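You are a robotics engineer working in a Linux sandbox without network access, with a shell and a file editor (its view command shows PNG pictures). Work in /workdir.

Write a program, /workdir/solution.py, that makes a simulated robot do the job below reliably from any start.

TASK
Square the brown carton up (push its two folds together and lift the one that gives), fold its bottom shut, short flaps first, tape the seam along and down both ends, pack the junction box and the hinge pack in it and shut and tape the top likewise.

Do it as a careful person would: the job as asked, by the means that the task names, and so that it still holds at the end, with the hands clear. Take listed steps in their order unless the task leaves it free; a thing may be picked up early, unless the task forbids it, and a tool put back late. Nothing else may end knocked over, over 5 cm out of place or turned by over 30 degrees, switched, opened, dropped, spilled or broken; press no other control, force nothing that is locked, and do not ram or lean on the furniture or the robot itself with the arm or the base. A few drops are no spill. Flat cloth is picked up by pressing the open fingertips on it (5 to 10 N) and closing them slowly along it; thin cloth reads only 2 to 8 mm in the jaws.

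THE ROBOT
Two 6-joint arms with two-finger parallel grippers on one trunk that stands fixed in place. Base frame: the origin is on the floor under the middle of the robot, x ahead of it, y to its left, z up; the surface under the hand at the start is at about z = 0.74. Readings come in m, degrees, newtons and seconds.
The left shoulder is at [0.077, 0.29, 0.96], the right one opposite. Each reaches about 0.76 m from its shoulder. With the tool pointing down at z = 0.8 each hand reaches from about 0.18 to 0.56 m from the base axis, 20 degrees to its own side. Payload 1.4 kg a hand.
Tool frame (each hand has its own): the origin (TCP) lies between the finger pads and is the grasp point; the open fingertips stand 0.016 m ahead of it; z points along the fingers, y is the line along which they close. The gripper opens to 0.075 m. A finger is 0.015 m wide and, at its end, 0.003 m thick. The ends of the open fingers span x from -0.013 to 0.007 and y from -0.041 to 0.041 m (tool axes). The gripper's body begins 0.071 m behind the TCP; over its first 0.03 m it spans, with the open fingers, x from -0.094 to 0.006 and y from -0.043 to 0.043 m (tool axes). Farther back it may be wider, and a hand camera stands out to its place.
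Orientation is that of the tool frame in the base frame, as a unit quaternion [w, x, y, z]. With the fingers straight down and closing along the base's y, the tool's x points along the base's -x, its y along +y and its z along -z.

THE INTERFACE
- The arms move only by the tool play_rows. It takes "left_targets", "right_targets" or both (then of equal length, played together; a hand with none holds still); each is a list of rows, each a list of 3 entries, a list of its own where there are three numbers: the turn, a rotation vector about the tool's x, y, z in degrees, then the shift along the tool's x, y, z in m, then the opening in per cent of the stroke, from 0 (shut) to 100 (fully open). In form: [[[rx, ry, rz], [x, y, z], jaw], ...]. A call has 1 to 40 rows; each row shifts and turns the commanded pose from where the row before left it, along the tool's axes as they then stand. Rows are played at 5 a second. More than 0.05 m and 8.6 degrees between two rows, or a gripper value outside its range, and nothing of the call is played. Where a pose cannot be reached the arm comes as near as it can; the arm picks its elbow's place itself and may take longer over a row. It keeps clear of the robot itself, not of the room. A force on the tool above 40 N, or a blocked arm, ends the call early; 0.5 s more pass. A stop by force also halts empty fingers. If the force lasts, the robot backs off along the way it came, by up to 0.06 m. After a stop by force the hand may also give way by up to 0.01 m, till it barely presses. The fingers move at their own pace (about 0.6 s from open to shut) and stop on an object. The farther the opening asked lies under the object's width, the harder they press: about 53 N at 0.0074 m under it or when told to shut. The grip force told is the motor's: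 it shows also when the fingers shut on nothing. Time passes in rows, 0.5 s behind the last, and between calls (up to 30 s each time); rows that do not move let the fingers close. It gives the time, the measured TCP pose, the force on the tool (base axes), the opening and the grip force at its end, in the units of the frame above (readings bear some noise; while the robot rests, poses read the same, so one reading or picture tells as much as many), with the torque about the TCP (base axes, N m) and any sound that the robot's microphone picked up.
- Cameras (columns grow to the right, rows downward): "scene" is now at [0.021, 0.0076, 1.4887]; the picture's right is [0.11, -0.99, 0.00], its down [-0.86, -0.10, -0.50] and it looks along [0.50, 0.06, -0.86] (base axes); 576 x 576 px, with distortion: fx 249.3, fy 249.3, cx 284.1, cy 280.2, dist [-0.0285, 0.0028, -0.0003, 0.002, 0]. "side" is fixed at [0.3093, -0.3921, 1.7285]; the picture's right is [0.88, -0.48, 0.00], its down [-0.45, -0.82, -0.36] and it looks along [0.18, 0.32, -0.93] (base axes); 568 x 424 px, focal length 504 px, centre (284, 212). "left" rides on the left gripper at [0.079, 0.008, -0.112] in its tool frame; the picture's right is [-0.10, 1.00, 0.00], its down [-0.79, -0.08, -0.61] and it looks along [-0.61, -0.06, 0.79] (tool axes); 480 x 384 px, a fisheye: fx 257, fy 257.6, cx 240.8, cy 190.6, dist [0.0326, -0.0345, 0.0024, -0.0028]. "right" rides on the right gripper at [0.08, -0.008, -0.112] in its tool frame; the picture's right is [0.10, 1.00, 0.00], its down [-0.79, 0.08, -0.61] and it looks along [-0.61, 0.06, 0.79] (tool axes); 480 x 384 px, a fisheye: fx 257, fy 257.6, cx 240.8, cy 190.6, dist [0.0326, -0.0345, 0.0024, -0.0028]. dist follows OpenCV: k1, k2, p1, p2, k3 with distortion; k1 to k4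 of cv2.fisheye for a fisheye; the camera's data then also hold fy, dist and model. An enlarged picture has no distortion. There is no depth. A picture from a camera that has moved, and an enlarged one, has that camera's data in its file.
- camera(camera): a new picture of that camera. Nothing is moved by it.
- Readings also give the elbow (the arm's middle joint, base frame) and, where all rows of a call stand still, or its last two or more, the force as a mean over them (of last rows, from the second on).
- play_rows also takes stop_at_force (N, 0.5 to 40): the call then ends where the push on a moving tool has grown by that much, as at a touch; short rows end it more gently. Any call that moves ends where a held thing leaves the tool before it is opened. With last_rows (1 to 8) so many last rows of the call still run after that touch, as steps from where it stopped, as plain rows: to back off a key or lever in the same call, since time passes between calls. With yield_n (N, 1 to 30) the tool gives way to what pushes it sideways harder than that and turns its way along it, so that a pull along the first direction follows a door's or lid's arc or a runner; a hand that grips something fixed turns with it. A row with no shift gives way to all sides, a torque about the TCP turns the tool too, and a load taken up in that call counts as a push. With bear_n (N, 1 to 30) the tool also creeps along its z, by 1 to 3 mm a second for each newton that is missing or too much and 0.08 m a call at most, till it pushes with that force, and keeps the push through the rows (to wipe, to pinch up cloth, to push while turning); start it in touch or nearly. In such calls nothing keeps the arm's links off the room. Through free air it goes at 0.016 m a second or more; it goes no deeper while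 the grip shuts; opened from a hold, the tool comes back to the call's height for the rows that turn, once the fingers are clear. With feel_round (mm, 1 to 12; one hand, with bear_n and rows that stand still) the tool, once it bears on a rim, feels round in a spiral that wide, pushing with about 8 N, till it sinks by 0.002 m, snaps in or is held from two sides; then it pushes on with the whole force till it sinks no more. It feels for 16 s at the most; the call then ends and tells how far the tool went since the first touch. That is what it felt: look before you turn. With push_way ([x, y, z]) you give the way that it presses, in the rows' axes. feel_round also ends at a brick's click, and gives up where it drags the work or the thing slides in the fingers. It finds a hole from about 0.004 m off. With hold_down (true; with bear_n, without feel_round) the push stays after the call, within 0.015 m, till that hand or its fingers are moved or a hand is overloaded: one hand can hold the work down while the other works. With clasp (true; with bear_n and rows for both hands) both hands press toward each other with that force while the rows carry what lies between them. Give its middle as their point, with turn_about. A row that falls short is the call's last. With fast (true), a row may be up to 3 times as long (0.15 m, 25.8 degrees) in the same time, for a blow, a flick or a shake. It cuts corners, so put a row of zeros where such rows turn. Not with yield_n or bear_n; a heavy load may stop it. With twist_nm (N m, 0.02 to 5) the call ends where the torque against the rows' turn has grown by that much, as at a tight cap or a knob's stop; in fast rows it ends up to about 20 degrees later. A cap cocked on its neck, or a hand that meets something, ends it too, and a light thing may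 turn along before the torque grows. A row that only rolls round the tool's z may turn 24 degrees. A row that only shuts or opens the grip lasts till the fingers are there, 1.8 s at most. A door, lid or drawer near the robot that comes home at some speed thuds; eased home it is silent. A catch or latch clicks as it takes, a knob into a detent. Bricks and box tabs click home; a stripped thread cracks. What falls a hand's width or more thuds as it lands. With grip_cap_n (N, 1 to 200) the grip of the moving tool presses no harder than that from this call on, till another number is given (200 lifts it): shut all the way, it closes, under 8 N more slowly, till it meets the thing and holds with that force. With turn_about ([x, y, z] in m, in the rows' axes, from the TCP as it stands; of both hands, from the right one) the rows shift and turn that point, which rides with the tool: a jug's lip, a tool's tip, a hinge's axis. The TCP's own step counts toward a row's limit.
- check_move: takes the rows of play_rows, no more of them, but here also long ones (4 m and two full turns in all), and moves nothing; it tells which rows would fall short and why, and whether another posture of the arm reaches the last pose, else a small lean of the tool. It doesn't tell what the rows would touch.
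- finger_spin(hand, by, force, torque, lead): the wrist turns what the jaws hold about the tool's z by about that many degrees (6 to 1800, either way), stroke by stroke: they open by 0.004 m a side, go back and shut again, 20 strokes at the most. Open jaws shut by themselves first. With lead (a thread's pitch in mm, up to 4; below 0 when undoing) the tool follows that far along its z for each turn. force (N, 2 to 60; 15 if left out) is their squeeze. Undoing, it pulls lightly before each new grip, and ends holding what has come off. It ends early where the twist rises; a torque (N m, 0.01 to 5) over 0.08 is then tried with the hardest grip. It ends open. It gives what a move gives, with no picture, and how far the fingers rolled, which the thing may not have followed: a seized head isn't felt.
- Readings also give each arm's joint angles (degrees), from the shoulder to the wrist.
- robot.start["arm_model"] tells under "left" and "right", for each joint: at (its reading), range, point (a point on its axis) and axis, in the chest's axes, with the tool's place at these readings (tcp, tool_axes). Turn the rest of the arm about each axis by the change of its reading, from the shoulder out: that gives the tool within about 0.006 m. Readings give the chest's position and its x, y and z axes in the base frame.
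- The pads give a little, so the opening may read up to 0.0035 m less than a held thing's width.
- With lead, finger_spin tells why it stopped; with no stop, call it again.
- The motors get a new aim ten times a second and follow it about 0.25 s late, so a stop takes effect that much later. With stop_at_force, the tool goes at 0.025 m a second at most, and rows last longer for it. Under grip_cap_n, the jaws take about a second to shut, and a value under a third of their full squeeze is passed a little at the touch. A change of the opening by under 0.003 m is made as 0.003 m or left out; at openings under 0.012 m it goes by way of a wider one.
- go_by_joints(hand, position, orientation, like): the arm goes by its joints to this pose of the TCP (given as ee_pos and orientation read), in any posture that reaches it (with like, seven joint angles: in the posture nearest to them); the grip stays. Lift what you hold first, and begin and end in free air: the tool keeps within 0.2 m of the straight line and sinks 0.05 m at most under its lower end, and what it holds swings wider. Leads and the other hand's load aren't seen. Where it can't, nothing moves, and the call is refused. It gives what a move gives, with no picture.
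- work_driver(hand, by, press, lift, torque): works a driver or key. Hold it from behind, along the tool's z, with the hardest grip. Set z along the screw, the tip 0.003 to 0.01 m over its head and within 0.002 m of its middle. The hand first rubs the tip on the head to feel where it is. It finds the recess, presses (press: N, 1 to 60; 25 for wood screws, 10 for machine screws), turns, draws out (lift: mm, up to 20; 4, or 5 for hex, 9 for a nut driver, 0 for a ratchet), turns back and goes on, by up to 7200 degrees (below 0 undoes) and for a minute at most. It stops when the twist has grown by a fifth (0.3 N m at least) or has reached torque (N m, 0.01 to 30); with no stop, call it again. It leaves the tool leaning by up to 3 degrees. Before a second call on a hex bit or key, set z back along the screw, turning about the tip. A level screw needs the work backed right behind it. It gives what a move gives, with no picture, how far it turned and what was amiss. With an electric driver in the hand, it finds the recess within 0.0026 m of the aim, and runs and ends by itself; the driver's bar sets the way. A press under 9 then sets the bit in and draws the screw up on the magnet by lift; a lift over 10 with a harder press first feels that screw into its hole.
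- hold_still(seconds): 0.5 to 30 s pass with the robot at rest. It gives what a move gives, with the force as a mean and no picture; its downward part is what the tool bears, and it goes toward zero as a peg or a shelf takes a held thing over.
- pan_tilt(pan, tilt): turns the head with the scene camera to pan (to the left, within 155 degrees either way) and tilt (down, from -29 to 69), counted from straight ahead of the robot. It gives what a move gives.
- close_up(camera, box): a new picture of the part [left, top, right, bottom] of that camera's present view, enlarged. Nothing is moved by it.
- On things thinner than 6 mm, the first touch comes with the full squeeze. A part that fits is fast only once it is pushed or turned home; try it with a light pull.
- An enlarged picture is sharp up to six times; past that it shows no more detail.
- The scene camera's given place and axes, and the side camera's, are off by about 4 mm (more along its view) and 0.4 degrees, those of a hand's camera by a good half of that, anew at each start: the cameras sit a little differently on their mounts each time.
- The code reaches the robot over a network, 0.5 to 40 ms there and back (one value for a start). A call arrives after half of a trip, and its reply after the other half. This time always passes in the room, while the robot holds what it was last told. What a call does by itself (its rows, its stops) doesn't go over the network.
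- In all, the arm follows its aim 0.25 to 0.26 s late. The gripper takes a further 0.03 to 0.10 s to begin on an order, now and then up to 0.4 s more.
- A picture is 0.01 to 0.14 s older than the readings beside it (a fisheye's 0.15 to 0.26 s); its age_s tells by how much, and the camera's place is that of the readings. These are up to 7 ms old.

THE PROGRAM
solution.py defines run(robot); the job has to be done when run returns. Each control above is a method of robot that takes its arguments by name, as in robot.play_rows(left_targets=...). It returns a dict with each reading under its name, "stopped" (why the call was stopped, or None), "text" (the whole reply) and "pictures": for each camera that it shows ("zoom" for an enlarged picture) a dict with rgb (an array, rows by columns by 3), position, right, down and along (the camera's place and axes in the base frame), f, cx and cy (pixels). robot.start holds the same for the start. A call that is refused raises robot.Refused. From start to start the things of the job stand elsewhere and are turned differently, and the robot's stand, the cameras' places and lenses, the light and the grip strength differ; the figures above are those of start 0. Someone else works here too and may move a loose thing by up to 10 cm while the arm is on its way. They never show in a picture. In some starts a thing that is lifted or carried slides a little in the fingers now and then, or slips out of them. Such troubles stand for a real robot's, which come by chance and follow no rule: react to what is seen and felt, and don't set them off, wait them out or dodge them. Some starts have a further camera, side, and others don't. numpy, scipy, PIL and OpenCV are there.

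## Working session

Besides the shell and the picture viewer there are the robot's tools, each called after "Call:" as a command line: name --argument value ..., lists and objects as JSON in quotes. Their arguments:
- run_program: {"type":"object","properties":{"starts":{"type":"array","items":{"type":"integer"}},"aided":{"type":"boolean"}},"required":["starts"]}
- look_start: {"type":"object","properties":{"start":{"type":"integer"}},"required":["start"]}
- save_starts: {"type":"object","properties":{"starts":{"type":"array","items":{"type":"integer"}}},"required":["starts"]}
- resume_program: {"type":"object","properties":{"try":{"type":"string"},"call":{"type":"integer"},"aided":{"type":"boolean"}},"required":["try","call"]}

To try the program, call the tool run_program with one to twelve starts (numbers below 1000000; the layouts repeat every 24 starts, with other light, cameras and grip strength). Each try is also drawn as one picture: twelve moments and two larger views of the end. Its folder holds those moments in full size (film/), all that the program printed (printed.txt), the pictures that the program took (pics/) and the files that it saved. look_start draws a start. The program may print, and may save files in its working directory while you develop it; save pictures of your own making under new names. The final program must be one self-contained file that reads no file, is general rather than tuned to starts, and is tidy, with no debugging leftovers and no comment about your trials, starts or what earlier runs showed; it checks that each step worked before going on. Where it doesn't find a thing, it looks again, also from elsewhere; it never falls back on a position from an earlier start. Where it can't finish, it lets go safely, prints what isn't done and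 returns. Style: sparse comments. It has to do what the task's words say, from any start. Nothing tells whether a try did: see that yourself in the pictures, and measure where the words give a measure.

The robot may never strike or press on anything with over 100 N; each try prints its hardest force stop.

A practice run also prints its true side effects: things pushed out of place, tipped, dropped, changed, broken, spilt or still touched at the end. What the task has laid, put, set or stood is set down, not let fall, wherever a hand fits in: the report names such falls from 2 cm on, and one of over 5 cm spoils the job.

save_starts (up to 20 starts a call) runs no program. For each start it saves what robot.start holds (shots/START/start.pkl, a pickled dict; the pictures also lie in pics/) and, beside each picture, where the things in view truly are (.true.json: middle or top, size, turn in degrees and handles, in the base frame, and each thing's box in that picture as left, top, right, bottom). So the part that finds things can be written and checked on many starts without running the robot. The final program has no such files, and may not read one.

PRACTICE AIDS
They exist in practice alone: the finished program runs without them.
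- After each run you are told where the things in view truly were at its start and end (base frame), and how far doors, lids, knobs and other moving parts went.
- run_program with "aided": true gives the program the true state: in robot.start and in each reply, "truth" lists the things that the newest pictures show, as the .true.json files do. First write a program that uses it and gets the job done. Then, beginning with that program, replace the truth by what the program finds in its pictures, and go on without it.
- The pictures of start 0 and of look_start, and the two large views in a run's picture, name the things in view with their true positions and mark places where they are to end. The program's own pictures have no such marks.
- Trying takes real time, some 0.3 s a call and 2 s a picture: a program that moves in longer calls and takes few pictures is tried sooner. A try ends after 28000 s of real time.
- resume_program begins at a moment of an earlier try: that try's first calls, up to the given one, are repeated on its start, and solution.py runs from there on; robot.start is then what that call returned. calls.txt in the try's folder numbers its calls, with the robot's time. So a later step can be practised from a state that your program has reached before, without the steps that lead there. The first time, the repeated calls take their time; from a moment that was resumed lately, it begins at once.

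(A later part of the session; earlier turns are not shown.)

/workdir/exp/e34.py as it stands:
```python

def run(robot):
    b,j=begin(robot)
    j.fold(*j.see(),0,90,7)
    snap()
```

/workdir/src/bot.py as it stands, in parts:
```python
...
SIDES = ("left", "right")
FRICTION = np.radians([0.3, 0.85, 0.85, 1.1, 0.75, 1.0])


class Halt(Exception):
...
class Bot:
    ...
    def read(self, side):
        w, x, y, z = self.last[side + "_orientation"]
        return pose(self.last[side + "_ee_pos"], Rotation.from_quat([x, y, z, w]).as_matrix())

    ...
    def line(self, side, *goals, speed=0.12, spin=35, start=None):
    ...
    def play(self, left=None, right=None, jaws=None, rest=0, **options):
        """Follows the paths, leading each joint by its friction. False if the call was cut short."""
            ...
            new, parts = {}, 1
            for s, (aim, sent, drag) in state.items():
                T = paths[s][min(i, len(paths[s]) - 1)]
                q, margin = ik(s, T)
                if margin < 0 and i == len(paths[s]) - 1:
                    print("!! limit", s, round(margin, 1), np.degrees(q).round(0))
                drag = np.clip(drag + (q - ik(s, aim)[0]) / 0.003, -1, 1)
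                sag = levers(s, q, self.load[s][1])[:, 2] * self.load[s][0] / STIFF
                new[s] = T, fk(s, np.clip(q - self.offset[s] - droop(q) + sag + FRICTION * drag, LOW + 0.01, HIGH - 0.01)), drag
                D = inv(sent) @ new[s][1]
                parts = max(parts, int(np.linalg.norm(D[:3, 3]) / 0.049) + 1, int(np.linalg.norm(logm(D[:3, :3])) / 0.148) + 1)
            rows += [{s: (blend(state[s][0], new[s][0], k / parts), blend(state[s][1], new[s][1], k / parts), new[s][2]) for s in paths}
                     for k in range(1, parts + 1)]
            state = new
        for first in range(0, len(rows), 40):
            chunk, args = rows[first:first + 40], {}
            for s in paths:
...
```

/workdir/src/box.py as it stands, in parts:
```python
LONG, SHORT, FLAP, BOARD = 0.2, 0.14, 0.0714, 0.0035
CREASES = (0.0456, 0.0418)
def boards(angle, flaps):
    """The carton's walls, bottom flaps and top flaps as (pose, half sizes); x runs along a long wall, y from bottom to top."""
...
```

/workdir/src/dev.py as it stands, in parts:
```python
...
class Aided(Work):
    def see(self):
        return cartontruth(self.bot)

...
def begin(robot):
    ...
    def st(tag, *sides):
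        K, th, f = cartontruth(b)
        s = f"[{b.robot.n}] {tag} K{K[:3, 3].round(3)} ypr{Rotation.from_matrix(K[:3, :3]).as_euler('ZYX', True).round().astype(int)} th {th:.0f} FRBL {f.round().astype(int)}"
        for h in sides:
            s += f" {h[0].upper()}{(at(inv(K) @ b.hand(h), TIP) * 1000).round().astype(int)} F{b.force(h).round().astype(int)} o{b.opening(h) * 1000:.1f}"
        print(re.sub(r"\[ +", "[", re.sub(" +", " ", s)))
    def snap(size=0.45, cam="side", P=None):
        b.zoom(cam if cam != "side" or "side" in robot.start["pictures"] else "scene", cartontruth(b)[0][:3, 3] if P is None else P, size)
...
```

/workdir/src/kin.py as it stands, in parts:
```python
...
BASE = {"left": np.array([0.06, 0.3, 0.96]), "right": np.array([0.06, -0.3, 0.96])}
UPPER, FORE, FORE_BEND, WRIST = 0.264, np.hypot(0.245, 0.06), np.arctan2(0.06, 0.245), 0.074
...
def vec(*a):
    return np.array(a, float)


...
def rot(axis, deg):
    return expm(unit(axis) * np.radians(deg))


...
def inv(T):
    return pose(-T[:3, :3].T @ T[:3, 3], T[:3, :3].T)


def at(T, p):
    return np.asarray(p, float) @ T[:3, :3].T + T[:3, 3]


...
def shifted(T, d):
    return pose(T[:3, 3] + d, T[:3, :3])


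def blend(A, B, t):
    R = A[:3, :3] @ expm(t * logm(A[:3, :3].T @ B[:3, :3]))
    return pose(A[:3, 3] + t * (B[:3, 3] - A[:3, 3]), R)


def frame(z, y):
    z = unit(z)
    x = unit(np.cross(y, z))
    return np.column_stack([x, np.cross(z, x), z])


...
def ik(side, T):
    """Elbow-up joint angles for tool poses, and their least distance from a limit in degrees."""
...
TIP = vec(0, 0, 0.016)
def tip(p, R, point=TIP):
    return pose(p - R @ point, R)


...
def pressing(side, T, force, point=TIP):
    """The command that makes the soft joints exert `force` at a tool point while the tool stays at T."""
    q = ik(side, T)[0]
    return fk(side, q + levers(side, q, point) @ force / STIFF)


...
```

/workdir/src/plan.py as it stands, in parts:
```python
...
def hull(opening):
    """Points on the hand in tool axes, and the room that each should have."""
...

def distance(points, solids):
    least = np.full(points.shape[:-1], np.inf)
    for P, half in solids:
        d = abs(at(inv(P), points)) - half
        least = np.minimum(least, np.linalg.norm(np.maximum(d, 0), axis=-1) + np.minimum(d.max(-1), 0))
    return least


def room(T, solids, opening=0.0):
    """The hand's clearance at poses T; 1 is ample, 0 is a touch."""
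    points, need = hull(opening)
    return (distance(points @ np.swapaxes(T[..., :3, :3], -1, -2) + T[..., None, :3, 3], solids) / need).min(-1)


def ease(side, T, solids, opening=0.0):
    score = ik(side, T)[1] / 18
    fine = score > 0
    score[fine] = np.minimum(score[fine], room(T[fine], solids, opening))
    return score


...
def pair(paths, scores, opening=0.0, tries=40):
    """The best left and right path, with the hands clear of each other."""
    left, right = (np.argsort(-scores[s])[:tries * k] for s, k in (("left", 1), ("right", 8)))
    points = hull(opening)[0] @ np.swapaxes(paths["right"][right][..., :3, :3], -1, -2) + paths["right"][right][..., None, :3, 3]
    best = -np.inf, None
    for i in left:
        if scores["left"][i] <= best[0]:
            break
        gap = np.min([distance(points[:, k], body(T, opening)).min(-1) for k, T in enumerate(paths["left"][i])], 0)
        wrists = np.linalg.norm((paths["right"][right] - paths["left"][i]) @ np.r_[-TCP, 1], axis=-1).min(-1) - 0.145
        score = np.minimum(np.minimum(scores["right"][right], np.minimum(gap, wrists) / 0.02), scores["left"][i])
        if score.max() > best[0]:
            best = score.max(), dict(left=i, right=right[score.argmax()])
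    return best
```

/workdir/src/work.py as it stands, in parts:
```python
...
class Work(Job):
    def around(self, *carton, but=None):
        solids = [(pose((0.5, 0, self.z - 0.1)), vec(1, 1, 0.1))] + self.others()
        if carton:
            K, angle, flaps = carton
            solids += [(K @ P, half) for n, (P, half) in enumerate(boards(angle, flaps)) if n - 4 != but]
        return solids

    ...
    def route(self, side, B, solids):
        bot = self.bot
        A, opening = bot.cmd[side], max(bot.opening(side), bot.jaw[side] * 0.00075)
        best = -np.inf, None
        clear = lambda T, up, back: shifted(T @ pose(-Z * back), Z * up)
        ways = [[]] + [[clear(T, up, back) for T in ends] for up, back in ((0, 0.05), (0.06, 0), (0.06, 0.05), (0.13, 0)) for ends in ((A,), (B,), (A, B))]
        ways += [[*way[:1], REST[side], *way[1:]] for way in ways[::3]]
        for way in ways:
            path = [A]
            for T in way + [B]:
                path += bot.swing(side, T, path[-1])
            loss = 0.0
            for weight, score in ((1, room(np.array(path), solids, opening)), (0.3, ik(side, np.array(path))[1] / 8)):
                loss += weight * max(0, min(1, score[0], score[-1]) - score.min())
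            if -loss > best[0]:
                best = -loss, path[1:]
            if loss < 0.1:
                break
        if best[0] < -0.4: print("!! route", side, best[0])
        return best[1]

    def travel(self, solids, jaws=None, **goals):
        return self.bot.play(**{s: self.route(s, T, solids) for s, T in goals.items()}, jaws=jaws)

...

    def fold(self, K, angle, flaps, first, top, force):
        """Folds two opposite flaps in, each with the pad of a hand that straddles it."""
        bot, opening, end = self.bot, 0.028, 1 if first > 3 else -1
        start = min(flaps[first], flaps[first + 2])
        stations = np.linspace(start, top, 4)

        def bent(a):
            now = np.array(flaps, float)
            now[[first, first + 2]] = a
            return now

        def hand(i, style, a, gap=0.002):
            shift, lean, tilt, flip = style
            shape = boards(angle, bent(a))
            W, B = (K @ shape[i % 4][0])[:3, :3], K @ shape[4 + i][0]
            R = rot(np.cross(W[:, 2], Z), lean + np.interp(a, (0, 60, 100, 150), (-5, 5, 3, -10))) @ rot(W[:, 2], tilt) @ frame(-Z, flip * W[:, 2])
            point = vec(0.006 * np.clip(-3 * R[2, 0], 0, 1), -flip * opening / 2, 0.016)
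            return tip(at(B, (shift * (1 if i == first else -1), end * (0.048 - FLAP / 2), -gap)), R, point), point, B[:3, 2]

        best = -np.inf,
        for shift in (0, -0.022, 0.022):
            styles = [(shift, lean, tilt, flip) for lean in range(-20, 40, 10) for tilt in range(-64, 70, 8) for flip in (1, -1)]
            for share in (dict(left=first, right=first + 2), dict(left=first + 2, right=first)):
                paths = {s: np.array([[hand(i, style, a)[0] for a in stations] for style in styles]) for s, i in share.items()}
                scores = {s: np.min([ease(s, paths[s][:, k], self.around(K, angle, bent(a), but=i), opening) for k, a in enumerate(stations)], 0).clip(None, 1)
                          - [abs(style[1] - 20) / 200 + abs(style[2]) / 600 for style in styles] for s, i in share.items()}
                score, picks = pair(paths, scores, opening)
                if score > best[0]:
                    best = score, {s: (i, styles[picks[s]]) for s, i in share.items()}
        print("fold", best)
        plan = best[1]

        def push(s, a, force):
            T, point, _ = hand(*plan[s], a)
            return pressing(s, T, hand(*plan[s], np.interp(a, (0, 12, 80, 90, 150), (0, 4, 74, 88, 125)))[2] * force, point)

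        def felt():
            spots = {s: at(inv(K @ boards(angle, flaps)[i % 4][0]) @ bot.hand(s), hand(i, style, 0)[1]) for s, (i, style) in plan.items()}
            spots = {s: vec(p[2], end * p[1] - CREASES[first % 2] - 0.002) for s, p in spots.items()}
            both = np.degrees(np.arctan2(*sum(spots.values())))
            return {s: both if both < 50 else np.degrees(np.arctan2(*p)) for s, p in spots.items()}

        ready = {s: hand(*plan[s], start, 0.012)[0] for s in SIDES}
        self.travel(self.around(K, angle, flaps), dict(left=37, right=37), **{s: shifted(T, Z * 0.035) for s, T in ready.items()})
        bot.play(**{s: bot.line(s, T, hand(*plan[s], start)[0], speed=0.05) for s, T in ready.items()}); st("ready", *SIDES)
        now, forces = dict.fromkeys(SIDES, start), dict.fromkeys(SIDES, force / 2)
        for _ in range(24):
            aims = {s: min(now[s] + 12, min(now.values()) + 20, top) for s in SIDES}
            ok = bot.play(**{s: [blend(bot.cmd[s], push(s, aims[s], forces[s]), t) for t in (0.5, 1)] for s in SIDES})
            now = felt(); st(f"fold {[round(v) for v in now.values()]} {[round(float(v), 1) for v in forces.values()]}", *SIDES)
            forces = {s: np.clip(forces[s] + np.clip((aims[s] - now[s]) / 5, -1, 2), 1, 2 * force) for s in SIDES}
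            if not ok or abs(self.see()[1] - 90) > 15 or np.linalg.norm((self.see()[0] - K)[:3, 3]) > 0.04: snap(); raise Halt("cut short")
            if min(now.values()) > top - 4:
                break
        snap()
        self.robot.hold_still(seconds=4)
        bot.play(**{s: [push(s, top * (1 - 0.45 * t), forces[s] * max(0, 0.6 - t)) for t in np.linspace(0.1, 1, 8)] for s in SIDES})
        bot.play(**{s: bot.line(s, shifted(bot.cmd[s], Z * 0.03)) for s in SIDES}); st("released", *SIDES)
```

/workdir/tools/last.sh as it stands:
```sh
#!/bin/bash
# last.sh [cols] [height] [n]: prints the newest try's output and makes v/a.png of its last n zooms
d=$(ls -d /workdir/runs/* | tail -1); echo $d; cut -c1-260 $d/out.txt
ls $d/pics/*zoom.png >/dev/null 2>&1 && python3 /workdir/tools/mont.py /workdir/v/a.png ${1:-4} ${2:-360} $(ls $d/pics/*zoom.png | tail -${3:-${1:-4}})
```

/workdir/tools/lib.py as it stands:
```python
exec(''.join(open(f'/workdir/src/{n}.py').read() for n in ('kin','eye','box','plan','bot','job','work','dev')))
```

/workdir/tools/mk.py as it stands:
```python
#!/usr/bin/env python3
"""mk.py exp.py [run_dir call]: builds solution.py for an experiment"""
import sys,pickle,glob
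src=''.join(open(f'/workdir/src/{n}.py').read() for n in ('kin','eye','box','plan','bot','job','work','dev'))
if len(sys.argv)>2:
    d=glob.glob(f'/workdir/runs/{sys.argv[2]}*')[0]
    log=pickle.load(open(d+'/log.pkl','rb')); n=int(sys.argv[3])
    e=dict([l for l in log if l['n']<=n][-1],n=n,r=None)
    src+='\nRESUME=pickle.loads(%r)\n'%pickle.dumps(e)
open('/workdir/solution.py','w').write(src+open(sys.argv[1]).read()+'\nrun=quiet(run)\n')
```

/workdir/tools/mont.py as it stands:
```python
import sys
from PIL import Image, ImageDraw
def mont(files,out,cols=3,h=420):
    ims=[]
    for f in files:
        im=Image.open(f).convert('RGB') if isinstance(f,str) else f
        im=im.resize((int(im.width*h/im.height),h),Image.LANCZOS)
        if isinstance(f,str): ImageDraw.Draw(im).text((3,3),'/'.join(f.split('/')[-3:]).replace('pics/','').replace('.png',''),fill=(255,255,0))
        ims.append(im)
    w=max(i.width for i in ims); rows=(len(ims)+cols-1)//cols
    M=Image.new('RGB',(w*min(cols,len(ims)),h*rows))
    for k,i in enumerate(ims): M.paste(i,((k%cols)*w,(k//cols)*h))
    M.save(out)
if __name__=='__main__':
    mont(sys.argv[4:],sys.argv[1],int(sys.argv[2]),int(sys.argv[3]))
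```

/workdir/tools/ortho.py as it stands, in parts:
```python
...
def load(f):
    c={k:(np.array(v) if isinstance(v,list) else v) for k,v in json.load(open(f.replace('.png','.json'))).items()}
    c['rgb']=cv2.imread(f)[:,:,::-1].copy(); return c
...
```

```bash
cd /workdir; python3 - <<'E'
s=open('src/bot.py').read()
s=s.replace('''FRICTION = np.radians([0.3, 0.85, 0.85, 1.1, 0.75, 1.0])
''','''

def friction(q):
    weight = 0.92 * np.sin(q[1]) + 0.58 * np.cos(q[1] + q[2] - FORE_BEND) + 0.15 * np.cos(q[1:4].sum())
    return np.radians([0.28, 0.21 + abs(weight), 0.85, 1.0, 0.8, 0.8])
''').replace("FRICTION * drag","friction(q) * drag")
open('src/bot.py','w').write(s)
E
cat > tools/off.py <<'E'
exec(open('/workdir/tools/lib.py').read())
import glob
class Fake:
    Refused=Exception
    def __init__(s,r): s.start=r
def offline(prefix,n):
    global RESUME
    log=pickle.load(open(glob.glob(f'/workdir/runs/{prefix}*')[0]+'/log.pkl','rb'))
    RESUME=[l for l in log if l['n']<=n][-1]
    b,j=begin(Fake(dict(RESUME['r'],pictures={})))
    b.fresh=set(RESUME['fresh'])
    return b,j
def logof(prefix):
    return pickle.load(open(glob.glob(f'/workdir/runs/{prefix}*')[0]+'/log.pkl','rb'))
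E
python3 - <<'E'
exec(open('tools/off.py').read())
b,j=offline('060',108)
l=logof('062')[0]
K,th,f=j.see(); S=j.around(K,th,f)
for s in SIDES:
    p=j.route(s,np.array(l['cmd'][s]),S)
    for T in [b.cmd[s]]+p:
        pts=at(T,hull(0.028)[0]); d=distance(pts,S)
        print(s,T[:3,3].round(3),np.degrees(ik(s,T)[0]).round(),round(float(room(T,S,0.028)),2),d.min().round(3),hull(0.028)[0][d.argmin()])
E
```

```text
left [0.424 0.023 0.988] [-25.  44. -41.  77.  32. -19.] 2.17 0.043 [-0.0753  0.035  -0.042 ]
left [0.423 0.018 0.988] [-25.  41. -37.  73.  33. -14.] 1.99 0.04 [-0.0753  0.035  -0.042 ]
left [0.422 0.014 0.988] [-26.  39. -33.  68.  34. -10.] 2.03 0.04 [ 0.006  -0.0207  0.004 ]
left [0.42  0.009 0.988] [-27.  36. -28.  63.  34.  -5.] 2.28 0.037 [ 0.006  -0.0207  0.004 ]
left [0.418 0.005 0.988] [-28.  33. -24.  59.  35.  -1.] 2.65 0.033 [ 0.006  -0.0207  0.004 ]
left [0.416 0.001 0.989] [-28.  31. -19.  54.  36.   3.] 3.06 0.03 [ 0.006  -0.0207  0.004 ]
left [ 0.413 -0.003  0.989] [-29.  28. -15.  49.  36.   8.] 3.23 0.026 [ 0.006  -0.0207  0.004 ]
left [ 0.41  -0.007  0.99 ] [-30.  25. -11.  45.  37.  12.] 3.11 0.022 [ 0.006  -0.0207  0.004 ]
left [ 0.407 -0.011  0.991] [-30.  23.  -6.  40.  38.  16.] 2.99 0.019 [ 0.006  -0.0207  0.004 ]
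left [ 0.403 -0.014  0.992] [-31.  20.  -2.  35.  38.  21.] 2.83 0.015 [ 0.006  -0.0207  0.004 ]
left [ 0.398 -0.018  0.993] [-32.  17.   3.  30.  39.  25.] 2.7 0.011 [ 0.006  -0.0207  0.004 ]
left [ 0.393 -0.021  0.995] [-33.  15.   7.  26.  40.  29.] 2.6 0.008 [ 0.006  -0.0207  0.004 ]
left [ 0.388 -0.024  0.997] [-33.  12.  12.  21.  40.  34.] 2.53 0.008 [ 0.006  -0.0207  0.004 ]
left [ 0.382 -0.026  1.   ] [-34.   9.  16.  16.  41.  38.] 2.5 0.009 [ 0.006  -0.0207  0.004 ]
left [ 0.375 -0.028  1.003] [-35.   7.  20.  12.  42.  43.] 2.4 0.013 [ 0.006  -0.0207  0.004 ]
left [ 0.367 -0.03   1.006] [-36.   4.  25.   7.  42.  47.] 2.3 0.018 [ 0.006  -0.0207  0.004 ]
left [ 0.359 -0.031  1.009] [-36.   1.  29.   2.  43.  51.] 2.22 0.025 [ 0.006  -0.0207  0.004 ]
right [ 0.398 -0.104  0.99 ] [25. 14. -3. 58. -2. 37.] 3.22 0.03 [ 0.006  -0.0254 -0.011 ]
right [ 0.403 -0.1    0.99 ] [24. 16. -5. 58. -6. 30.] 3.45 0.037 [ 0.006  -0.0254 -0.011 ]
right [ 0.409 -0.096  0.991] [ 23.  19.  -8.  58. -11.  24.] 3.24 0.041 [0.006  0.0207 0.004 ]
right [ 0.416 -0.093  0.991] [ 22.  21. -10.  59. -15.  18.] 3.0 0.045 [0.006  0.0207 0.004 ]
right [ 0.422 -0.091  0.992] [ 21.  23. -13.  59. -19.  12.] 2.86 0.049 [-0.0557 -0.03   -0.026 ]
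right [ 0.43  -0.088  0.993] [ 20.  25. -15.  60. -24.   5.] 2.84 0.045 [-0.0372 -0.0254 -0.011 ]
right [ 0.438 -0.086  0.994] [ 19.  27. -18.  60. -28.  -1.] 2.77 0.038 [-0.0372 -0.0254 -0.011 ]
right [ 0.446 -0.084  0.995] [ 18.  29. -20.  61. -33.  -7.] 2.8 0.033 [-0.0372 -0.0254 -0.011 ]
right [ 0.455 -0.082  0.996] [ 17.  31. -23.  61. -37. -14.] 2.88 0.031 [-0.0372 -0.0254 -0.011 ]
right [ 0.465 -0.081  0.997] [ 16.  33. -25.  62. -41. -20.] 2.41 0.024 [-0.0188 -0.0207  0.004 ]
right [ 0.474 -0.08   0.998] [ 15.  35. -28.  62. -46. -26.] 2.07 0.019 [-0.0188 -0.0207  0.004 ]
right [ 0.484 -0.079  1.   ] [ 14.  37. -30.  63. -50. -32.] 1.9 0.014 [ 0.006  -0.0254 -0.011 ]
right [ 0.494 -0.078  1.002] [ 13.  40. -33.  63. -54. -39.] 2.02 0.007 [ 0.006  -0.0207  0.004 ]
right [ 0.504 -0.078  1.004] [ 12.  42. -35.  64. -59. -45.] 2.29 0.011 [ 0.006  -0.0207  0.004 ]
right [ 0.514 -0.078  1.008] [ 11.  44. -38.  64. -63. -51.] 2.15 0.021 [ 0.006  -0.0207  0.004 ]
```

```bash
cd /workdir; python3 - <<'E'
s=open('src/plan.py').read()
s=s.replace('''def ease(side, T, solids, opening=0.0):
    score = ik(side, T)[1] / 18
    fine = score > 0
    score[fine] = np.minimum(score[fine], room(T[fine], solids, opening))
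    return score
''','''def forearm(side, T):
    """The middles of balls of radius LIMB that fill the forearm and the wrist."""
    q = ik(side, T)[0]
    out = np.stack([np.cos(q[..., 0]), np.sin(q[..., 0]), 0 * q[..., 0]], -1)
    way = lambda pitch: out * np.cos(pitch)[..., None] - Z * np.sin(pitch)[..., None]
    elbow = BASE[side] + 0.02 * out + UPPER * way(q[..., 1] - np.pi / 2)
    fore, pitch = FORE * way(q[..., 1] + q[..., 2] - FORE_BEND), q[..., 1:4].sum(-1)
    wrist = elbow + fore + WRIST * way(pitch)
    return np.stack([elbow + t * fore for t in (0.4, 0.6, 0.8, 1)] + [wrist, wrist + 0.045 * way(pitch - np.pi / 2)], -2)


def ease(side, T, solids, opening=0.0):
    score = ik(side, T)[1] / 18
    fine = score > 0
    score[fine] = np.min([score[fine], room(T[fine], solids, opening), (distance(forearm(side, T[fine]), solids).min(-1) - LIMB) / 0.02], 0)
    return score


def clearance(side, T, solids, opening):
    points = np.r_[hull(opening)[0], [TIP + Y * opening / 2, TIP - Y * opening / 2]]
    return np.minimum(distance(carried(T, points), solids).min(-1), distance(forearm(side, T), solids).min(-1) - LIMB)
''')
s=s.replace('''    return (distance(points @ np.swapaxes(T[..., :3, :3], -1, -2) + T[..., None, :3, 3], solids) / need).min(-1)''','''    return (distance(carried(T, points), solids) / need).min(-1)''')
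s=s.replace('''def distance(''','''def carried(T, points):
    return points @ np.swapaxes(T[..., :3, :3], -1, -2) + T[..., None, :3, 3]


def distance(''')
s=s.replace('''hull(opening)[0] @ np.swapaxes(paths["right"][right][..., :3, :3], -1, -2) + paths["right"][right][..., None, :3, 3]''','carried(paths["right"][right], hull(opening)[0])')
s="LIMB = 0.04\n"+s
open('src/plan.py','w').write(s)
s=open('src/work.py').read()
a=s.index("            loss = 0.0\n"); b=s.index("            if -loss > best[0]:")
s=s[:a]+'''            ramp = np.arange(len(path)) * 0.25
            loss = 0.0
            for weight, score in ((1, clearance(side, np.array(path), solids, opening) / 0.025), (0.3, ik(side, np.array(path))[1] / 8)):
                loss += weight * (np.minimum(np.minimum(score[0] + ramp / 3, score[-1] + ramp[::-1] / 3), 1) - score).max()
'''+s[b:]
s=s.replace("shifted(T, Z * 0.035) for s, T in ready.items()","shifted(T, Z * 0.045) for s, T in ready.items()")
open('src/work.py','w').write(s)
E
python3 - <<'E'
exec(open('tools/off.py').read())
b,j=offline('060',108)
l=logof('062')[0]
K,th,f=j.see(); S=j.around(K,th,f)
for s in SIDES:
    t=time.time(); p=j.route(s,shifted(np.array(l['cmd'][s]),Z*0.01),S)
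    print(time.time()-t,(clearance(s,np.array(p),S,0.028)*1000).round(),ik(s,np.array(p))[1].round())
E
python3 tools/mk.py exp/e34.py 060 108
```

```text
0.041519880294799805 [43. 41. 39. 38. 36. 35. 34. 33. 33. 33. 35. 37. 39. 42. 46. 51. 40. 30.] [12. 15. 19. 23. 28. 33. 38. 42. 46. 46. 45. 44. 43. 42. 41. 40. 42. 45.]
0.022791147232055664 [33. 45. 48. 52. 57. 61. 66. 68. 59. 52. 45. 37. 28. 22. 23. 27.] [25. 20. 20. 20. 21. 21. 21. 21. 21. 20. 18. 16. 14. 12. 10.  9.]
```

Call:
resume_program --try "060_start10" --call 108 --aided true

```text
start 10: the program ran to its end; ended at 272 s after 32 calls; force stops 0; side effects: none; picture: runs/064_start10/film.png
truly, at the start (base frame, m): brown carton middle [0.485, -0.015, 0.75], turned -84.0 degrees; junction box middle [0.399, 0.188, 0.769], turned -84.0 degrees; brown carton inside top [0.446, -0.019, 0.822], turned -84.0 degrees; hinge pack middle [0.544, 0.283, 0.765], turned 23.0 degrees; brown carton right bottom flap middle [0.425, -0.192, 0.753], turned to -0.0 degrees (shut 90.0, open 0.0); red tape gun middle [0.555, -0.399, 0.777], turned 6.0 degrees; brown carton back bottom flap middle [0.418, -0.162, 0.759], turned to 0.0 degrees (shut 90.0, open 0.0); brown carton back wall middle [0.499, -0.154, 0.759], turned to 178.0 degrees (shut 90.0, open 0.0)
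truly, at the end (base frame, m): brown carton middle [0.347, -0.042, 0.865], turned -98.0 degrees; junction box middle [0.392, 0.347, 0.769], turned -85.0 degrees; brown carton inside top [0.418, -0.053, 0.904], turned -98.0 degrees; hinge pack middle [0.544, 0.283, 0.765], turned 23.0 degrees; brown carton back bottom flap middle [0.474, -0.065, 0.943], turned to 25.0 degrees (shut 90.0, open 0.0); brown carton front bottom flap middle [0.373, -0.046, 0.935], turned to 47.2 degrees (shut 90.0, open 0.0); brown carton left bottom flap middle [0.426, 0.011, 0.908], turned to 88.1 degrees (shut 90.0, open 0.0); brown carton right bottom flap middle [0.409, -0.121, 0.9], turned to 100.3 degrees (shut 90.0, open 0.0); brown carton back wall middle [0.489, -0.068, 0.865], turned to 91.9 degrees (shut 90.0, open 0.0); brown carton right wall middle [0.403, -0.156, 0.865], turned to 88.1 degrees (shut 90.0, open 0.0); brown carton left wall middle [0.433, 0.046, 0.865], turned to 88.1 degrees (shut 90.0, open 0.0); brown carton back top flap middle [0.489, -0.068, 0.784], turned to -0.5 degrees (shut 90.0, open 0.0); brown carton front top flap middle [0.348, -0.042, 0.784], turned to 1.9 degrees (shut 90.0, open 0.0); brown carton right top flap middle [0.403, -0.155, 0.787], turned to 1.1 degrees (shut 90.0, open 0.0); brown carton left top flap middle [0.433, 0.047, 0.787], turned to -1.2 degrees (shut 90.0, open 0.0); leaflet middle [0.829, -0.04, 0.881], turned -84.0 degrees
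truly, parts that move: brown carton right bottom flap turns from 90 (shut) to 0 (open) degrees: -0 at the start, -0 to 100.4 on the way, 100.3 at the end; brown carton back bottom flap turns from 90 (shut) to 0 (open) degrees: 0 at the start, -6.2 to 45.3 on the way, 25 at the end; brown carton back wall turns from 90 (shut) to 0 (open) degrees: 178 at the start, 91.7 to 178 on the way, 91.9 at the end; brown carton front bottom flap turns from 90 (shut) to 0 (open) degrees: -1.5 at the start, -1.5 to 87.5 on the way, 47.2 at the end; brown carton left bottom flap turns from 90 (shut) to 0 (open) degrees: 87.1 at the start, 87 to 89.6 on the way, 88.1 at the end; brown carton left wall turns from 90 (shut) to 0 (open) degrees: 87.3 at the start, 87.3 to 88.3 on the way, 88.1 at the end; brown carton right wall turns from 90 (shut) to 0 (open) degrees: 87.3 at the start, 87.3 to 88.3 on the way, 88.1 at the end; brown carton left top flap turns from 90 (shut) to 0 (open) degrees: -1.2 at the start, -1.2 to -1.2 on the way, -1.2 at the end
```

```bash
cd /workdir; tools/last.sh 2 420
```

```text
/workdir/runs/064_start10
fold (np.float64(0.3822903677049249), {'left': (0, (0, 30, -64, 1)), 'right': (2, (0, 20, -64, 1))})
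[110] ready K[0.435 -0.051 0.865] ypr[-96 0 -90] th 87 FRBL [-2 100 -6 87 2 1 1 -1] L[1 -101 -66] F[-3 0 0] o28.2 R[4 -98 72] F[5 0 1] o27.5
[111] fold [6, 6] [3.5, 3.5] K[0.43 -0.052 0.865] ypr[-97 0 -90] th 87 FRBL [8 100 4 87 2 1 1 -1] L[0 -103 -49] F[-8 2 1] o28.5 R[3 -99 63] F[10 -2 0] o28.2
[112] fold [12, 12] [3.5, 3.5] K[0.431 -0.053 0.865] ypr[-97 0 -90] th 88 FRBL [12 100 10 87 1 1 1 -1] L[0 -103 -45] F[-9 3 2] o28.5 R[3 -98 58] F[9 -2 1] o28.2
[113] fold [16, 16] [4.7, 4.7] K[0.431 -0.054 0.865] ypr[-97 0 -90] th 88 FRBL [17 100 12 87 1 1 1 -1] L[0 -102 -42] F[-10 3 3] o28.5 R[2 -98 56] F[11 -2 1] o28.2
[114] fold [21, 21] [6.2, 6.2] K[0.431 -0.054 0.865] ypr[-97 0 -90] th 88 FRBL [24 100 14 87 1 1 1 -1] L[0 -100 -37] F[-9 2 3] o28.5 R[2 -97 55] F[11 -1 3] o28.2
[115] fold [30, 30] [7.7, 7.7] K[0.43 -0.054 0.865] ypr[-97 0 -90] th 88 FRBL [32 100 24 87 2 1 0 -1] L[0 -97 -31] F[-8 2 4] o28.5 R[2 -95 48] F[8 -2 4] o28.2
[116] fold [43, 43] [8.2, 8.2] K[0.43 -0.054 0.865] ypr[-97 0 -90] th 88 FRBL [44 100 39 88 2 1 0 -1] L[-1 -91 -25] F[-6 0 6] o28.2 R[1 -90 40] F[10 -4 10] o28.8
[117] fold [61, 46] [8.0, 8.0] K[0.427 -0.054 0.865] ypr[-97 0 -90] th 88 FRBL [62 100 40 89 4 1 -2 -1] L[-6 -83 -12] F[-3 1 7] o28.2 R[2 -88 41] F[7 -3 12] o29.1
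[118] fold [79, 51] [7.0, 9.9] K[0.422 -0.053 0.865] ypr[-97 0 -90] th 88 FRBL [79 100 39 89 8 1 -6 -1] L[-5 -68 -6] F[-3 0 6] o28.2 R[2 -88 41] F[4 -2 12] o29.1
[119] fold [85, 55] [6.0, 11.3] K[0.421 -0.053 0.864] ypr[-97 0 -90] th 88 FRBL [84 100 41 89 9 1 -7 -1] L[-5 -64 -5] F[-3 3 5] o28.2 R[2 -87 39] F[5 -5 16] o29.4
[120] fold [88, 58] [5.0, 12.9] K[0.421 -0.053 0.864] ypr[-97 0 -90] th 88 FRBL [88 100 42 90 9 1 -7 -1] L[-4 -62 -5] F[-5 4 5] o28.2 R[3 -85 38] F[6 -5 19] o29.8
[121] fold [87, 59] [4.0, 14.0] K[0.421 -0.053 0.864] ypr[-97 0 -90] th 88 FRBL [88 100 44 90 9 1 -7 -1] L[-2 -62 -3] F[-4 2 4] o28.2 R[3 -84 37] F[5 -5 21] o29.8
[122] fold [85, 60] [3.0, 14.0] K[0.421 -0.053 0.864] ypr[-97 0 -90] th 88 FRBL [86 100 44 90 9 1 -7 -1] L[-1 -64 -3] F[-2 2 3] o28.2 R[3 -83 36] F[4 -4 20] o29.8
[123] fold [80, 60] [2.0, 14.0] K[0.421 -0.053 0.864] ypr[-97 0 -90] th 88 FRBL [83 100 45 89 9 1 -7 -1] L[0 -68 -2] F[-1 2 1] o28.2 R[3 -83 36] F[5 -5 21] o30.1
[124] fold [79, 60] [1.9, 14.0] K[0.421 -0.053 0.864] ypr[-97 0 -90] th 88 FRBL [82 100 45 89 9 1 -7 -1] L[0 -69 -2] F[-2 2 1] o28.2 R[3 -83 36] F[3 -4 19] o30.1
[125] fold [80, 60] [2.1, 14.0] K[0.421 -0.053 0.864] ypr[-97 0 -90] th 88 FRBL [82 100 45 89 9 1 -7 -1] L[0 -68 -2] F[-1 0 1] o28.2 R[3 -83 36] F[4 -4 18] o30.1
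[126] fold [80, 60] [2.1, 14.0] K[0.421 -0.053 0.864] ypr[-97 0 -90] th 88 FRBL [82 100 45 89 9 1 -7 -1] L[0 -68 -2] F[-1 1 1] o28.2 R[3 -83 36] F[4 -4 18] o30.1
[127] fold [80, 60] [2.2, 14.0] K[0.421 -0.053 0.864] ypr[-97 0 -90] th 88 FRBL [82 100 45 89 9 1 -7 -1] L[0 -68 -2] F[-2 1 2] o28.2 R[3 -83 36] F[4 -4 19] o30.1
[128] fold [80, 60] [2.2, 14.0] K[0.421 -0.053 0.864] ypr[-97 0 -90] th 88 FRBL [82 100 45 89 9 1 -7 -1] L[0 -68 -2] F[-2 1 2] o28.2 R[3 -83 36] F[3 -4 19] o30.1
[129] fold [80, 60] [2.2, 14.0] K[0.421 -0.053 0.864] ypr[-97 0 -90] th 88 FRBL [82 100 45 89 9 1 -7 -1] L[0 -68 -2] F[-2 0 2] o28.2 R[3 -83 36] F[3 -4 18] o30.1
[130] fold [80, 60] [2.2, 14.0] K[0.421 -0.053 0.864] ypr[-97 0 -90] th 88 FRBL [82 100 45 89 9 1 -7 -1] L[0 -68 -2] F[-1 0 2] o28.2 R[3 -83 36] F[4 -4 19] o30.1
[131] fold [80, 60] [2.2, 14.0] K[0.421 -0.053 0.864] ypr[-97 0 -90] th 88 FRBL [82 100 45 89 9 1 -7 -1] L[0 -68 -2] F[-2 0 2] o28.2 R[3 -83 36] F[3 -4 21] o30.1
[132] fold [80, 60] [2.2, 14.0] K[0.421 -0.053 0.864] ypr[-97 0 -90] th 88 FRBL [82 100 45 89 9 1 -7 -1] L[0 -68 -2] F[-2 1 2] o28.2 R[3 -83 36] F[3 -3 18] o30.1
[133] fold [80, 60] [2.2, 14.0] K[0.421 -0.053 0.864] ypr[-97 0 -90] th 88 FRBL [82 100 45 89 9 1 -7 -1] L[0 -68 -2] F[-1 1 2] o28.2 R[3 -83 36] F[4 -3 19] o30.1
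[134] fold [80, 60] [2.3, 14.0] K[0.421 -0.053 0.864] ypr[-97 0 -90] th 88 FRBL [82 100 45 89 9 1 -7 -1] L[0 -68 -2] F[-1 2 2] o28.2 R[3 -83 36] F[3 -4 18] o30.1
[139] released K[0.418 -0.053 0.865] ypr[-98 0 -90] th 88 FRBL [47 100 25 88 2 1 0 -1] L[1 -122 -10] F[0 0 -2] o28.2 R[2 -116 50] F[0 1 -2] o27.5
```

View /workdir/v/a.png

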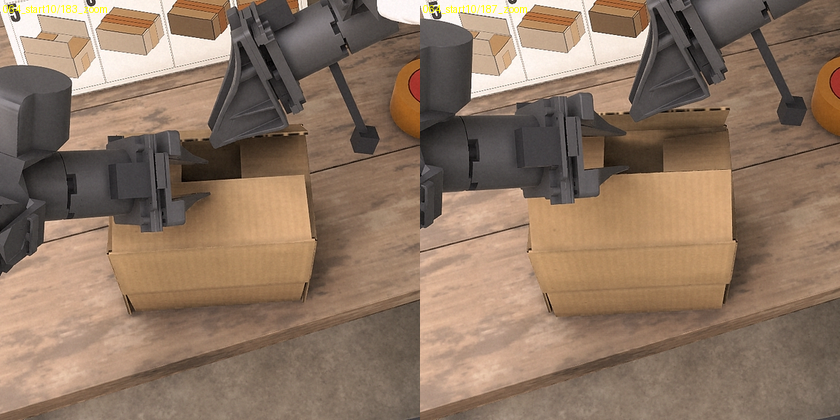

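```bash
cd /workdir; python3 - <<'E'
s=open('src/work.py').read()
a=s.index("    def fold(")
s=s[:a]+'''    def fold(self, K, angle, flaps, first, top, force):
        """Folds two opposite flaps in, each with the pad of a hand that straddles it."""
        bot, end = self.bot, 1 if first > 3 else -1
        start = min(flaps[first], flaps[first + 2])
        stations = np.linspace(start, top, 4)
        opening = lambda a: np.interp(a, (65, 85), (0.038, 0.014))

        def bent(a):
            now = np.array(flaps, float)
            now[[first, first + 2]] = a
            return now

        def hand(i, style, a, gap=0.002):
            shift, lean, tilt, flip = style
            shape = boards(angle, bent(a))
            W, B = (K @ shape[i % 4][0])[:3, :3], K @ shape[4 + i][0]
            R = rot(np.cross(W[:, 2], Z), lean + np.interp(a, (0, 60, 100, 150), (-5, 5, 3, -10))) @ rot(W[:, 2], tilt) @ frame(-Z, flip * W[:, 2])
            point = vec(0.006 * np.clip(-3 * R[2, 0], 0, 1), -flip * opening(a) / 2, 0.016)
            return tip(at(B, (shift * (1 if i == first else -1), end * (0.051 - FLAP / 2), -gap)), R, point), point, B[:3, 2]

        best = -np.inf,
        for shift in (0, -0.022, 0.022):
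            styles = [(shift, lean, tilt, flip) for lean in range(0, 40, 10) for tilt in range(-64, 70, 8) for flip in (1, -1)]
            for share in (dict(left=first, right=first + 2), dict(left=first + 2, right=first)):
                paths = {s: np.array([[hand(i, style, a)[0] for a in stations] for style in styles]) for s, i in share.items()}
                scores = {s: np.min([ease(s, paths[s][:, k], self.around(K, angle, bent(a), but=i), opening(a)) for k, a in enumerate(stations)], 0).clip(None, 1)
                          - [abs(style[1] - 20) / 200 + abs(style[2]) / 600 for style in styles] for s, i in share.items()}
                score, picks = pair(paths, scores, 0.02)
                if score > best[0]:
                    best = score, {s: (i, styles[picks[s]]) for s, i in share.items()}
        print("fold", best)
        plan = best[1]

        def push(s, a, force):
            T, point, _ = hand(*plan[s], a)
            return pressing(s, T, hand(*plan[s], np.interp(a, (0, 12, 80, 90, 150), (0, 2, 70, 88, 125)))[2] * force, point)

        def felt(a):
            p = sum(at(inv(K @ boards(angle, flaps)[i % 4][0]) @ bot.hand(s), hand(i, style, a)[1]) for s, (i, style) in plan.items()) / 2
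            print("     r", round(np.hypot(p[2], end * p[1] - CREASES[first % 2]), 3), end=" ")
            return np.degrees(np.arctan2(p[2], end * p[1] - CREASES[first % 2] - 0.002))

        ready = {s: hand(*plan[s], flaps[plan[s][0]], 0.014)[0] for s in SIDES}
        jaws = lambda a: dict.fromkeys(SIDES, opening(a) / 0.00075)
        self.travel(self.around(K, angle, flaps), jaws(0), **{s: shifted(T, Z * 0.045) for s, T in ready.items()})
        bot.play(**{s: bot.line(s, T, speed=0.05) for s, T in ready.items()}); st("ready", *SIDES)
        bot.play(**{s: bot.line(s, push(s, start, 1), speed=0.03) for s in SIDES}); st("touch", *SIDES)
        now, pull = start, force / 2
        for _ in range(16):
            aim = min(now + 14, top)
            ok = bot.play(**{s: [blend(bot.cmd[s], push(s, aim, pull), t) for t in (0.5, 1)] for s in SIDES}, jaws=jaws(aim))
            now = felt(aim); st(f"fold {now:.0f} {pull:.1f}", *SIDES)
            pull = np.clip(pull + np.clip((aim - now - 3) / 5, -1, 2), 1, 1.5 * force)
            if not ok or abs(self.see()[1] - 90) > 15 or np.linalg.norm((self.see()[0] - K)[:3, 3]) > 0.04: snap(); raise Halt("cut short")
            if now > top - 5:
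                break
        snap()
        self.robot.hold_still(seconds=4)
        bot.play(**{s: [push(s, top - 25 * t, pull * max(0, 0.6 - t)) for t in np.linspace(0.2, 1, 5)] for s in SIDES})
        bot.play(**{s: bot.line(s, shifted(push(s, 80, 0), Z * 0.06), speed=0.07) for s in SIDES}); st("released", *SIDES)


'''
open('src/work.py','w').write(s)
E
python3 tools/mk.py exp/e34.py 060 108
```

```text
(no output)
```

Call:
resume_program --try "060_start10" --call 108 --aided true

```text
start 10: the program ran to its end; ended at 264 s after 25 calls; force stops 0; side effects: none; picture: runs/065_start10/film.png
truly, at the start (base frame, m): brown carton middle [0.485, -0.015, 0.75], turned -84.0 degrees; junction box middle [0.399, 0.188, 0.769], turned -84.0 degrees; brown carton inside top [0.446, -0.019, 0.822], turned -84.0 degrees; hinge pack middle [0.544, 0.283, 0.765], turned 23.0 degrees; brown carton right bottom flap middle [0.425, -0.192, 0.753], turned to -0.0 degrees (shut 90.0, open 0.0); red tape gun middle [0.555, -0.399, 0.777], turned 6.0 degrees; brown carton back bottom flap middle [0.418, -0.162, 0.759], turned to 0.0 degrees (shut 90.0, open 0.0); brown carton back wall middle [0.499, -0.154, 0.759], turned to 178.0 degrees (shut 90.0, open 0.0)
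truly, at the end (base frame, m): brown carton middle [0.314, -0.053, 0.865], turned -87.0 degrees; junction box middle [0.392, 0.347, 0.769], turned -85.0 degrees; brown carton inside top [0.386, -0.05, 0.904], turned -87.0 degrees; hinge pack middle [0.544, 0.283, 0.765], turned 23.0 degrees; brown carton back bottom flap middle [0.446, -0.05, 0.944], turned to 19.7 degrees (shut 90.0, open 0.0); brown carton front bottom flap middle [0.334, -0.052, 0.94], turned to 34.0 degrees (shut 90.0, open 0.0); brown carton left bottom flap middle [0.382, 0.014, 0.908], turned to 87.1 degrees (shut 90.0, open 0.0); brown carton right bottom flap middle [0.391, -0.118, 0.9], turned to 100.2 degrees (shut 90.0, open 0.0); brown carton back wall middle [0.458, -0.05, 0.865], turned to 91.7 degrees (shut 90.0, open 0.0); brown carton left wall middle [0.381, 0.05, 0.865], turned to 88.3 degrees (shut 90.0, open 0.0); brown carton right wall middle [0.392, -0.153, 0.865], turned to 88.3 degrees (shut 90.0, open 0.0); brown carton back top flap middle [0.459, -0.05, 0.784], turned to -1.1 degrees (shut 90.0, open 0.0); brown carton left top flap middle [0.381, 0.051, 0.787], turned to -1.2 degrees (shut 90.0, open 0.0); brown carton right top flap middle [0.391, -0.153, 0.787], turned to 1.1 degrees (shut 90.0, open 0.0); brown carton front top flap middle [0.315, -0.053, 0.784], turned to 1.3 degrees (shut 90.0, open 0.0); leaflet middle [0.829, -0.04, 0.881], turned -84.0 degrees
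truly, parts that move: brown carton right bottom flap turns from 90 (shut) to 0 (open) degrees: -0 at the start, -0 to 100.4 on the way, 100.2 at the end; brown carton back bottom flap turns from 90 (shut) to 0 (open) degrees: 0 at the start, -6.2 to 45.9 on the way, 19.7 at the end; brown carton back wall turns from 90 (shut) to 0 (open) degrees: 178 at the start, 88.4 to 178 on the way, 91.7 at the end; brown carton front bottom flap turns from 90 (shut) to 0 (open) degrees: -1.5 at the start, -1.5 to 63.7 on the way, 34 at the end; brown carton left bottom flap turns from 90 (shut) to 0 (open) degrees: 87.1 at the start, 87.1 to 87.7 on the way, 87.1 at the end; brown carton left wall turns from 90 (shut) to 0 (open) degrees: 87.3 at the start, 87.2 to 91.6 on the way, 88.3 at the end; brown carton right wall turns from 90 (shut) to 0 (open) degrees: 87.3 at the start, 87.2 to 91.6 on the way, 88.3 at the end; brown carton left top flap turns from 90 (shut) to 0 (open) degrees: -1.2 at the start, -1.2 to -1.2 on the way, -1.2 at the end
```

```bash
cd /workdir; tools/last.sh 2 420
```

```text
/workdir/runs/065_start10
fold (np.float64(0.8236208719405392), {'left': (0, (0, 30, -56, 1)), 'right': (2, (0, 20, -64, 1))})
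[110] ready K[0.438 -0.051 0.865] ypr[-96 0 -90] th 87 FRBL [-2 100 -6 87 2 1 1 -1] L[3 -105 -75] F[0 -1 2] o38.1 R[5 -102 75] F[5 1 1] o37.8
[111] touch K[0.432 -0.049 0.865] ypr[-95 0 -90] th 87 FRBL [1 100 -4 87 2 1 1 -1] L[2 -110 -53] F[-4 1 -1] o38.1 R[5 -102 66] F[7 -2 0] o37.8
     r 0.049 [112] fold 9 3.5 K[0.431 -0.052 0.865] ypr[-96 0 -90] th 88 FRBL [10 100 8 87 1 1 1 -1] L[1 -109 -43] F[-8 2 -1] o38.4 R[4 -102 55] F[9 -1 0] o38.1
     r 0.048 [113] fold 10 2.7 K[0.431 -0.056 0.865] ypr[-96 0 -90] th 89 FRBL [12 100 8 87 1 1 1 -1] L[1 -109 -41] F[-8 3 3] o38.4 R[0 -101 55] F[9 -2 0] o38.1
     r 0.048 [114] fold 14 4.6 K[0.431 -0.056 0.865] ypr[-96 0 -90] th 89 FRBL [14 100 12 87 1 1 1 -1] L[1 -108 -39] F[-9 2 3] o38.4 R[0 -100 52] F[10 -1 3] o38.1
     r 0.048 [115] fold 21 6.1 K[0.429 -0.056 0.865] ypr[-96 0 -90] th 89 FRBL [23 100 17 87 2 1 0 -1] L[1 -106 -32] F[-8 2 3] o38.4 R[0 -100 47] F[8 -1 1] o38.4
     r 0.047 [116] fold 29 6.8 K[0.429 -0.056 0.865] ypr[-96 0 -90] th 89 FRBL [33 100 23 87 2 1 0 -1] L[1 -102 -25] F[-6 0 5] o38.4 R[0 -98 43] F[12 -1 3] o38.1
     r 0.049 [117] fold 44 7.4 K[0.429 -0.056 0.865] ypr[-97 0 -90] th 89 FRBL [46 100 41 87 2 1 0 -1] L[-2 -98 -15] F[-4 0 6] o38.1 R[0 -92 34] F[8 -1 5] o38.1
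     r 0.063 [118] fold 63 6.7 K[0.411 -0.054 0.865] ypr[-100 0 -90] th 91 FRBL [54 100 46 88 8 1 -4 -1] L[-16 -93 27] F[0 0 7] o37.8 R[-4 -89 35] F[2 -2 9] o37.4
     r 0.066 [119] fold 67 5.7 K[0.407 -0.053 0.865] ypr[-101 0 -90] th 92 FRBL [62 100 41 88 9 1 -3 -1] L[-13 -78 33] F[2 1 6] o22.4 R[-5 -90 41] F[-1 -3 16] o27.5
     r 0.07 [120] fold 68 7.0 K[0.406 -0.051 0.865] ypr[-99 0 -90] th 91 FRBL [60 100 40 87 8 1 -5 -1] L[-11 -75 37] F[4 -2 9] o18.9 R[-3 -93 42] F[-3 -5 17] o23.4
     r 0.071 [121] fold 71 9.0 K[0.403 -0.05 0.864] ypr[-99 0 -90] th 91 FRBL [64 100 39 88 11 1 -8 -1] L[-12 -69 42] F[3 -2 8] o18.6 R[-2 -92 42] F[-1 -2 18] o23.4
     r 0.073 [122] fold 71 10.5 K[0.403 -0.05 0.864] ypr[-98 0 -90] th 90 FRBL [62 100 40 88 10 1 -9 -1] L[-11 -68 42] F[6 -1 13] o13.4 R[-1 -92 42] F[-7 -2 23] o22.7
     r 0.073 [123] fold 71 10.5 K[0.403 -0.05 0.864] ypr[-98 0 -90] th 90 FRBL [62 100 40 88 10 1 -9 -1] L[-11 -69 42] F[6 -1 13] o13.4 R[-1 -92 42] F[-5 -3 23] o22.7
     r 0.073 [124] fold 71 10.5 K[0.403 -0.05 0.864] ypr[-98 0 -90] th 90 FRBL [62 100 40 88 10 1 -9 -1] L[-11 -69 42] F[5 -2 12] o13.4 R[-1 -92 42] F[-6 -4 22] o22.7
     r 0.073 [125] fold 71 10.5 K[0.403 -0.05 0.864] ypr[-98 0 -90] th 90 FRBL [62 100 40 88 10 1 -9 -1] L[-11 -68 42] F[5 -2 12] o13.4 R[-1 -92 42] F[-6 -4 22] o22.7
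     r 0.073 [126] fold 71 10.5 K[0.403 -0.05 0.864] ypr[-98 0 -90] th 90 FRBL [62 100 40 88 10 1 -9 -1] L[-11 -68 42] F[5 0 12] o13.4 R[-1 -92 42] F[-6 -2 23] o22.7
     r 0.073 [127] fold 71 10.5 K[0.403 -0.05 0.864] ypr[-98 0 -90] th 90 FRBL [62 100 40 88 10 1 -9 -1] L[-11 -68 42] F[5 -2 13] o13.4 R[-1 -92 42] F[-4 -3 23] o22.7
[132] released K[0.386 -0.049 0.865] ypr[-87 0 -90] th 88 FRBL [34 100 20 87 1 1 -1 -1] L[6 -125 35] F[0 0 -2] o13.4 R[11 -129 68] F[-1 1 -2] o14.4
```

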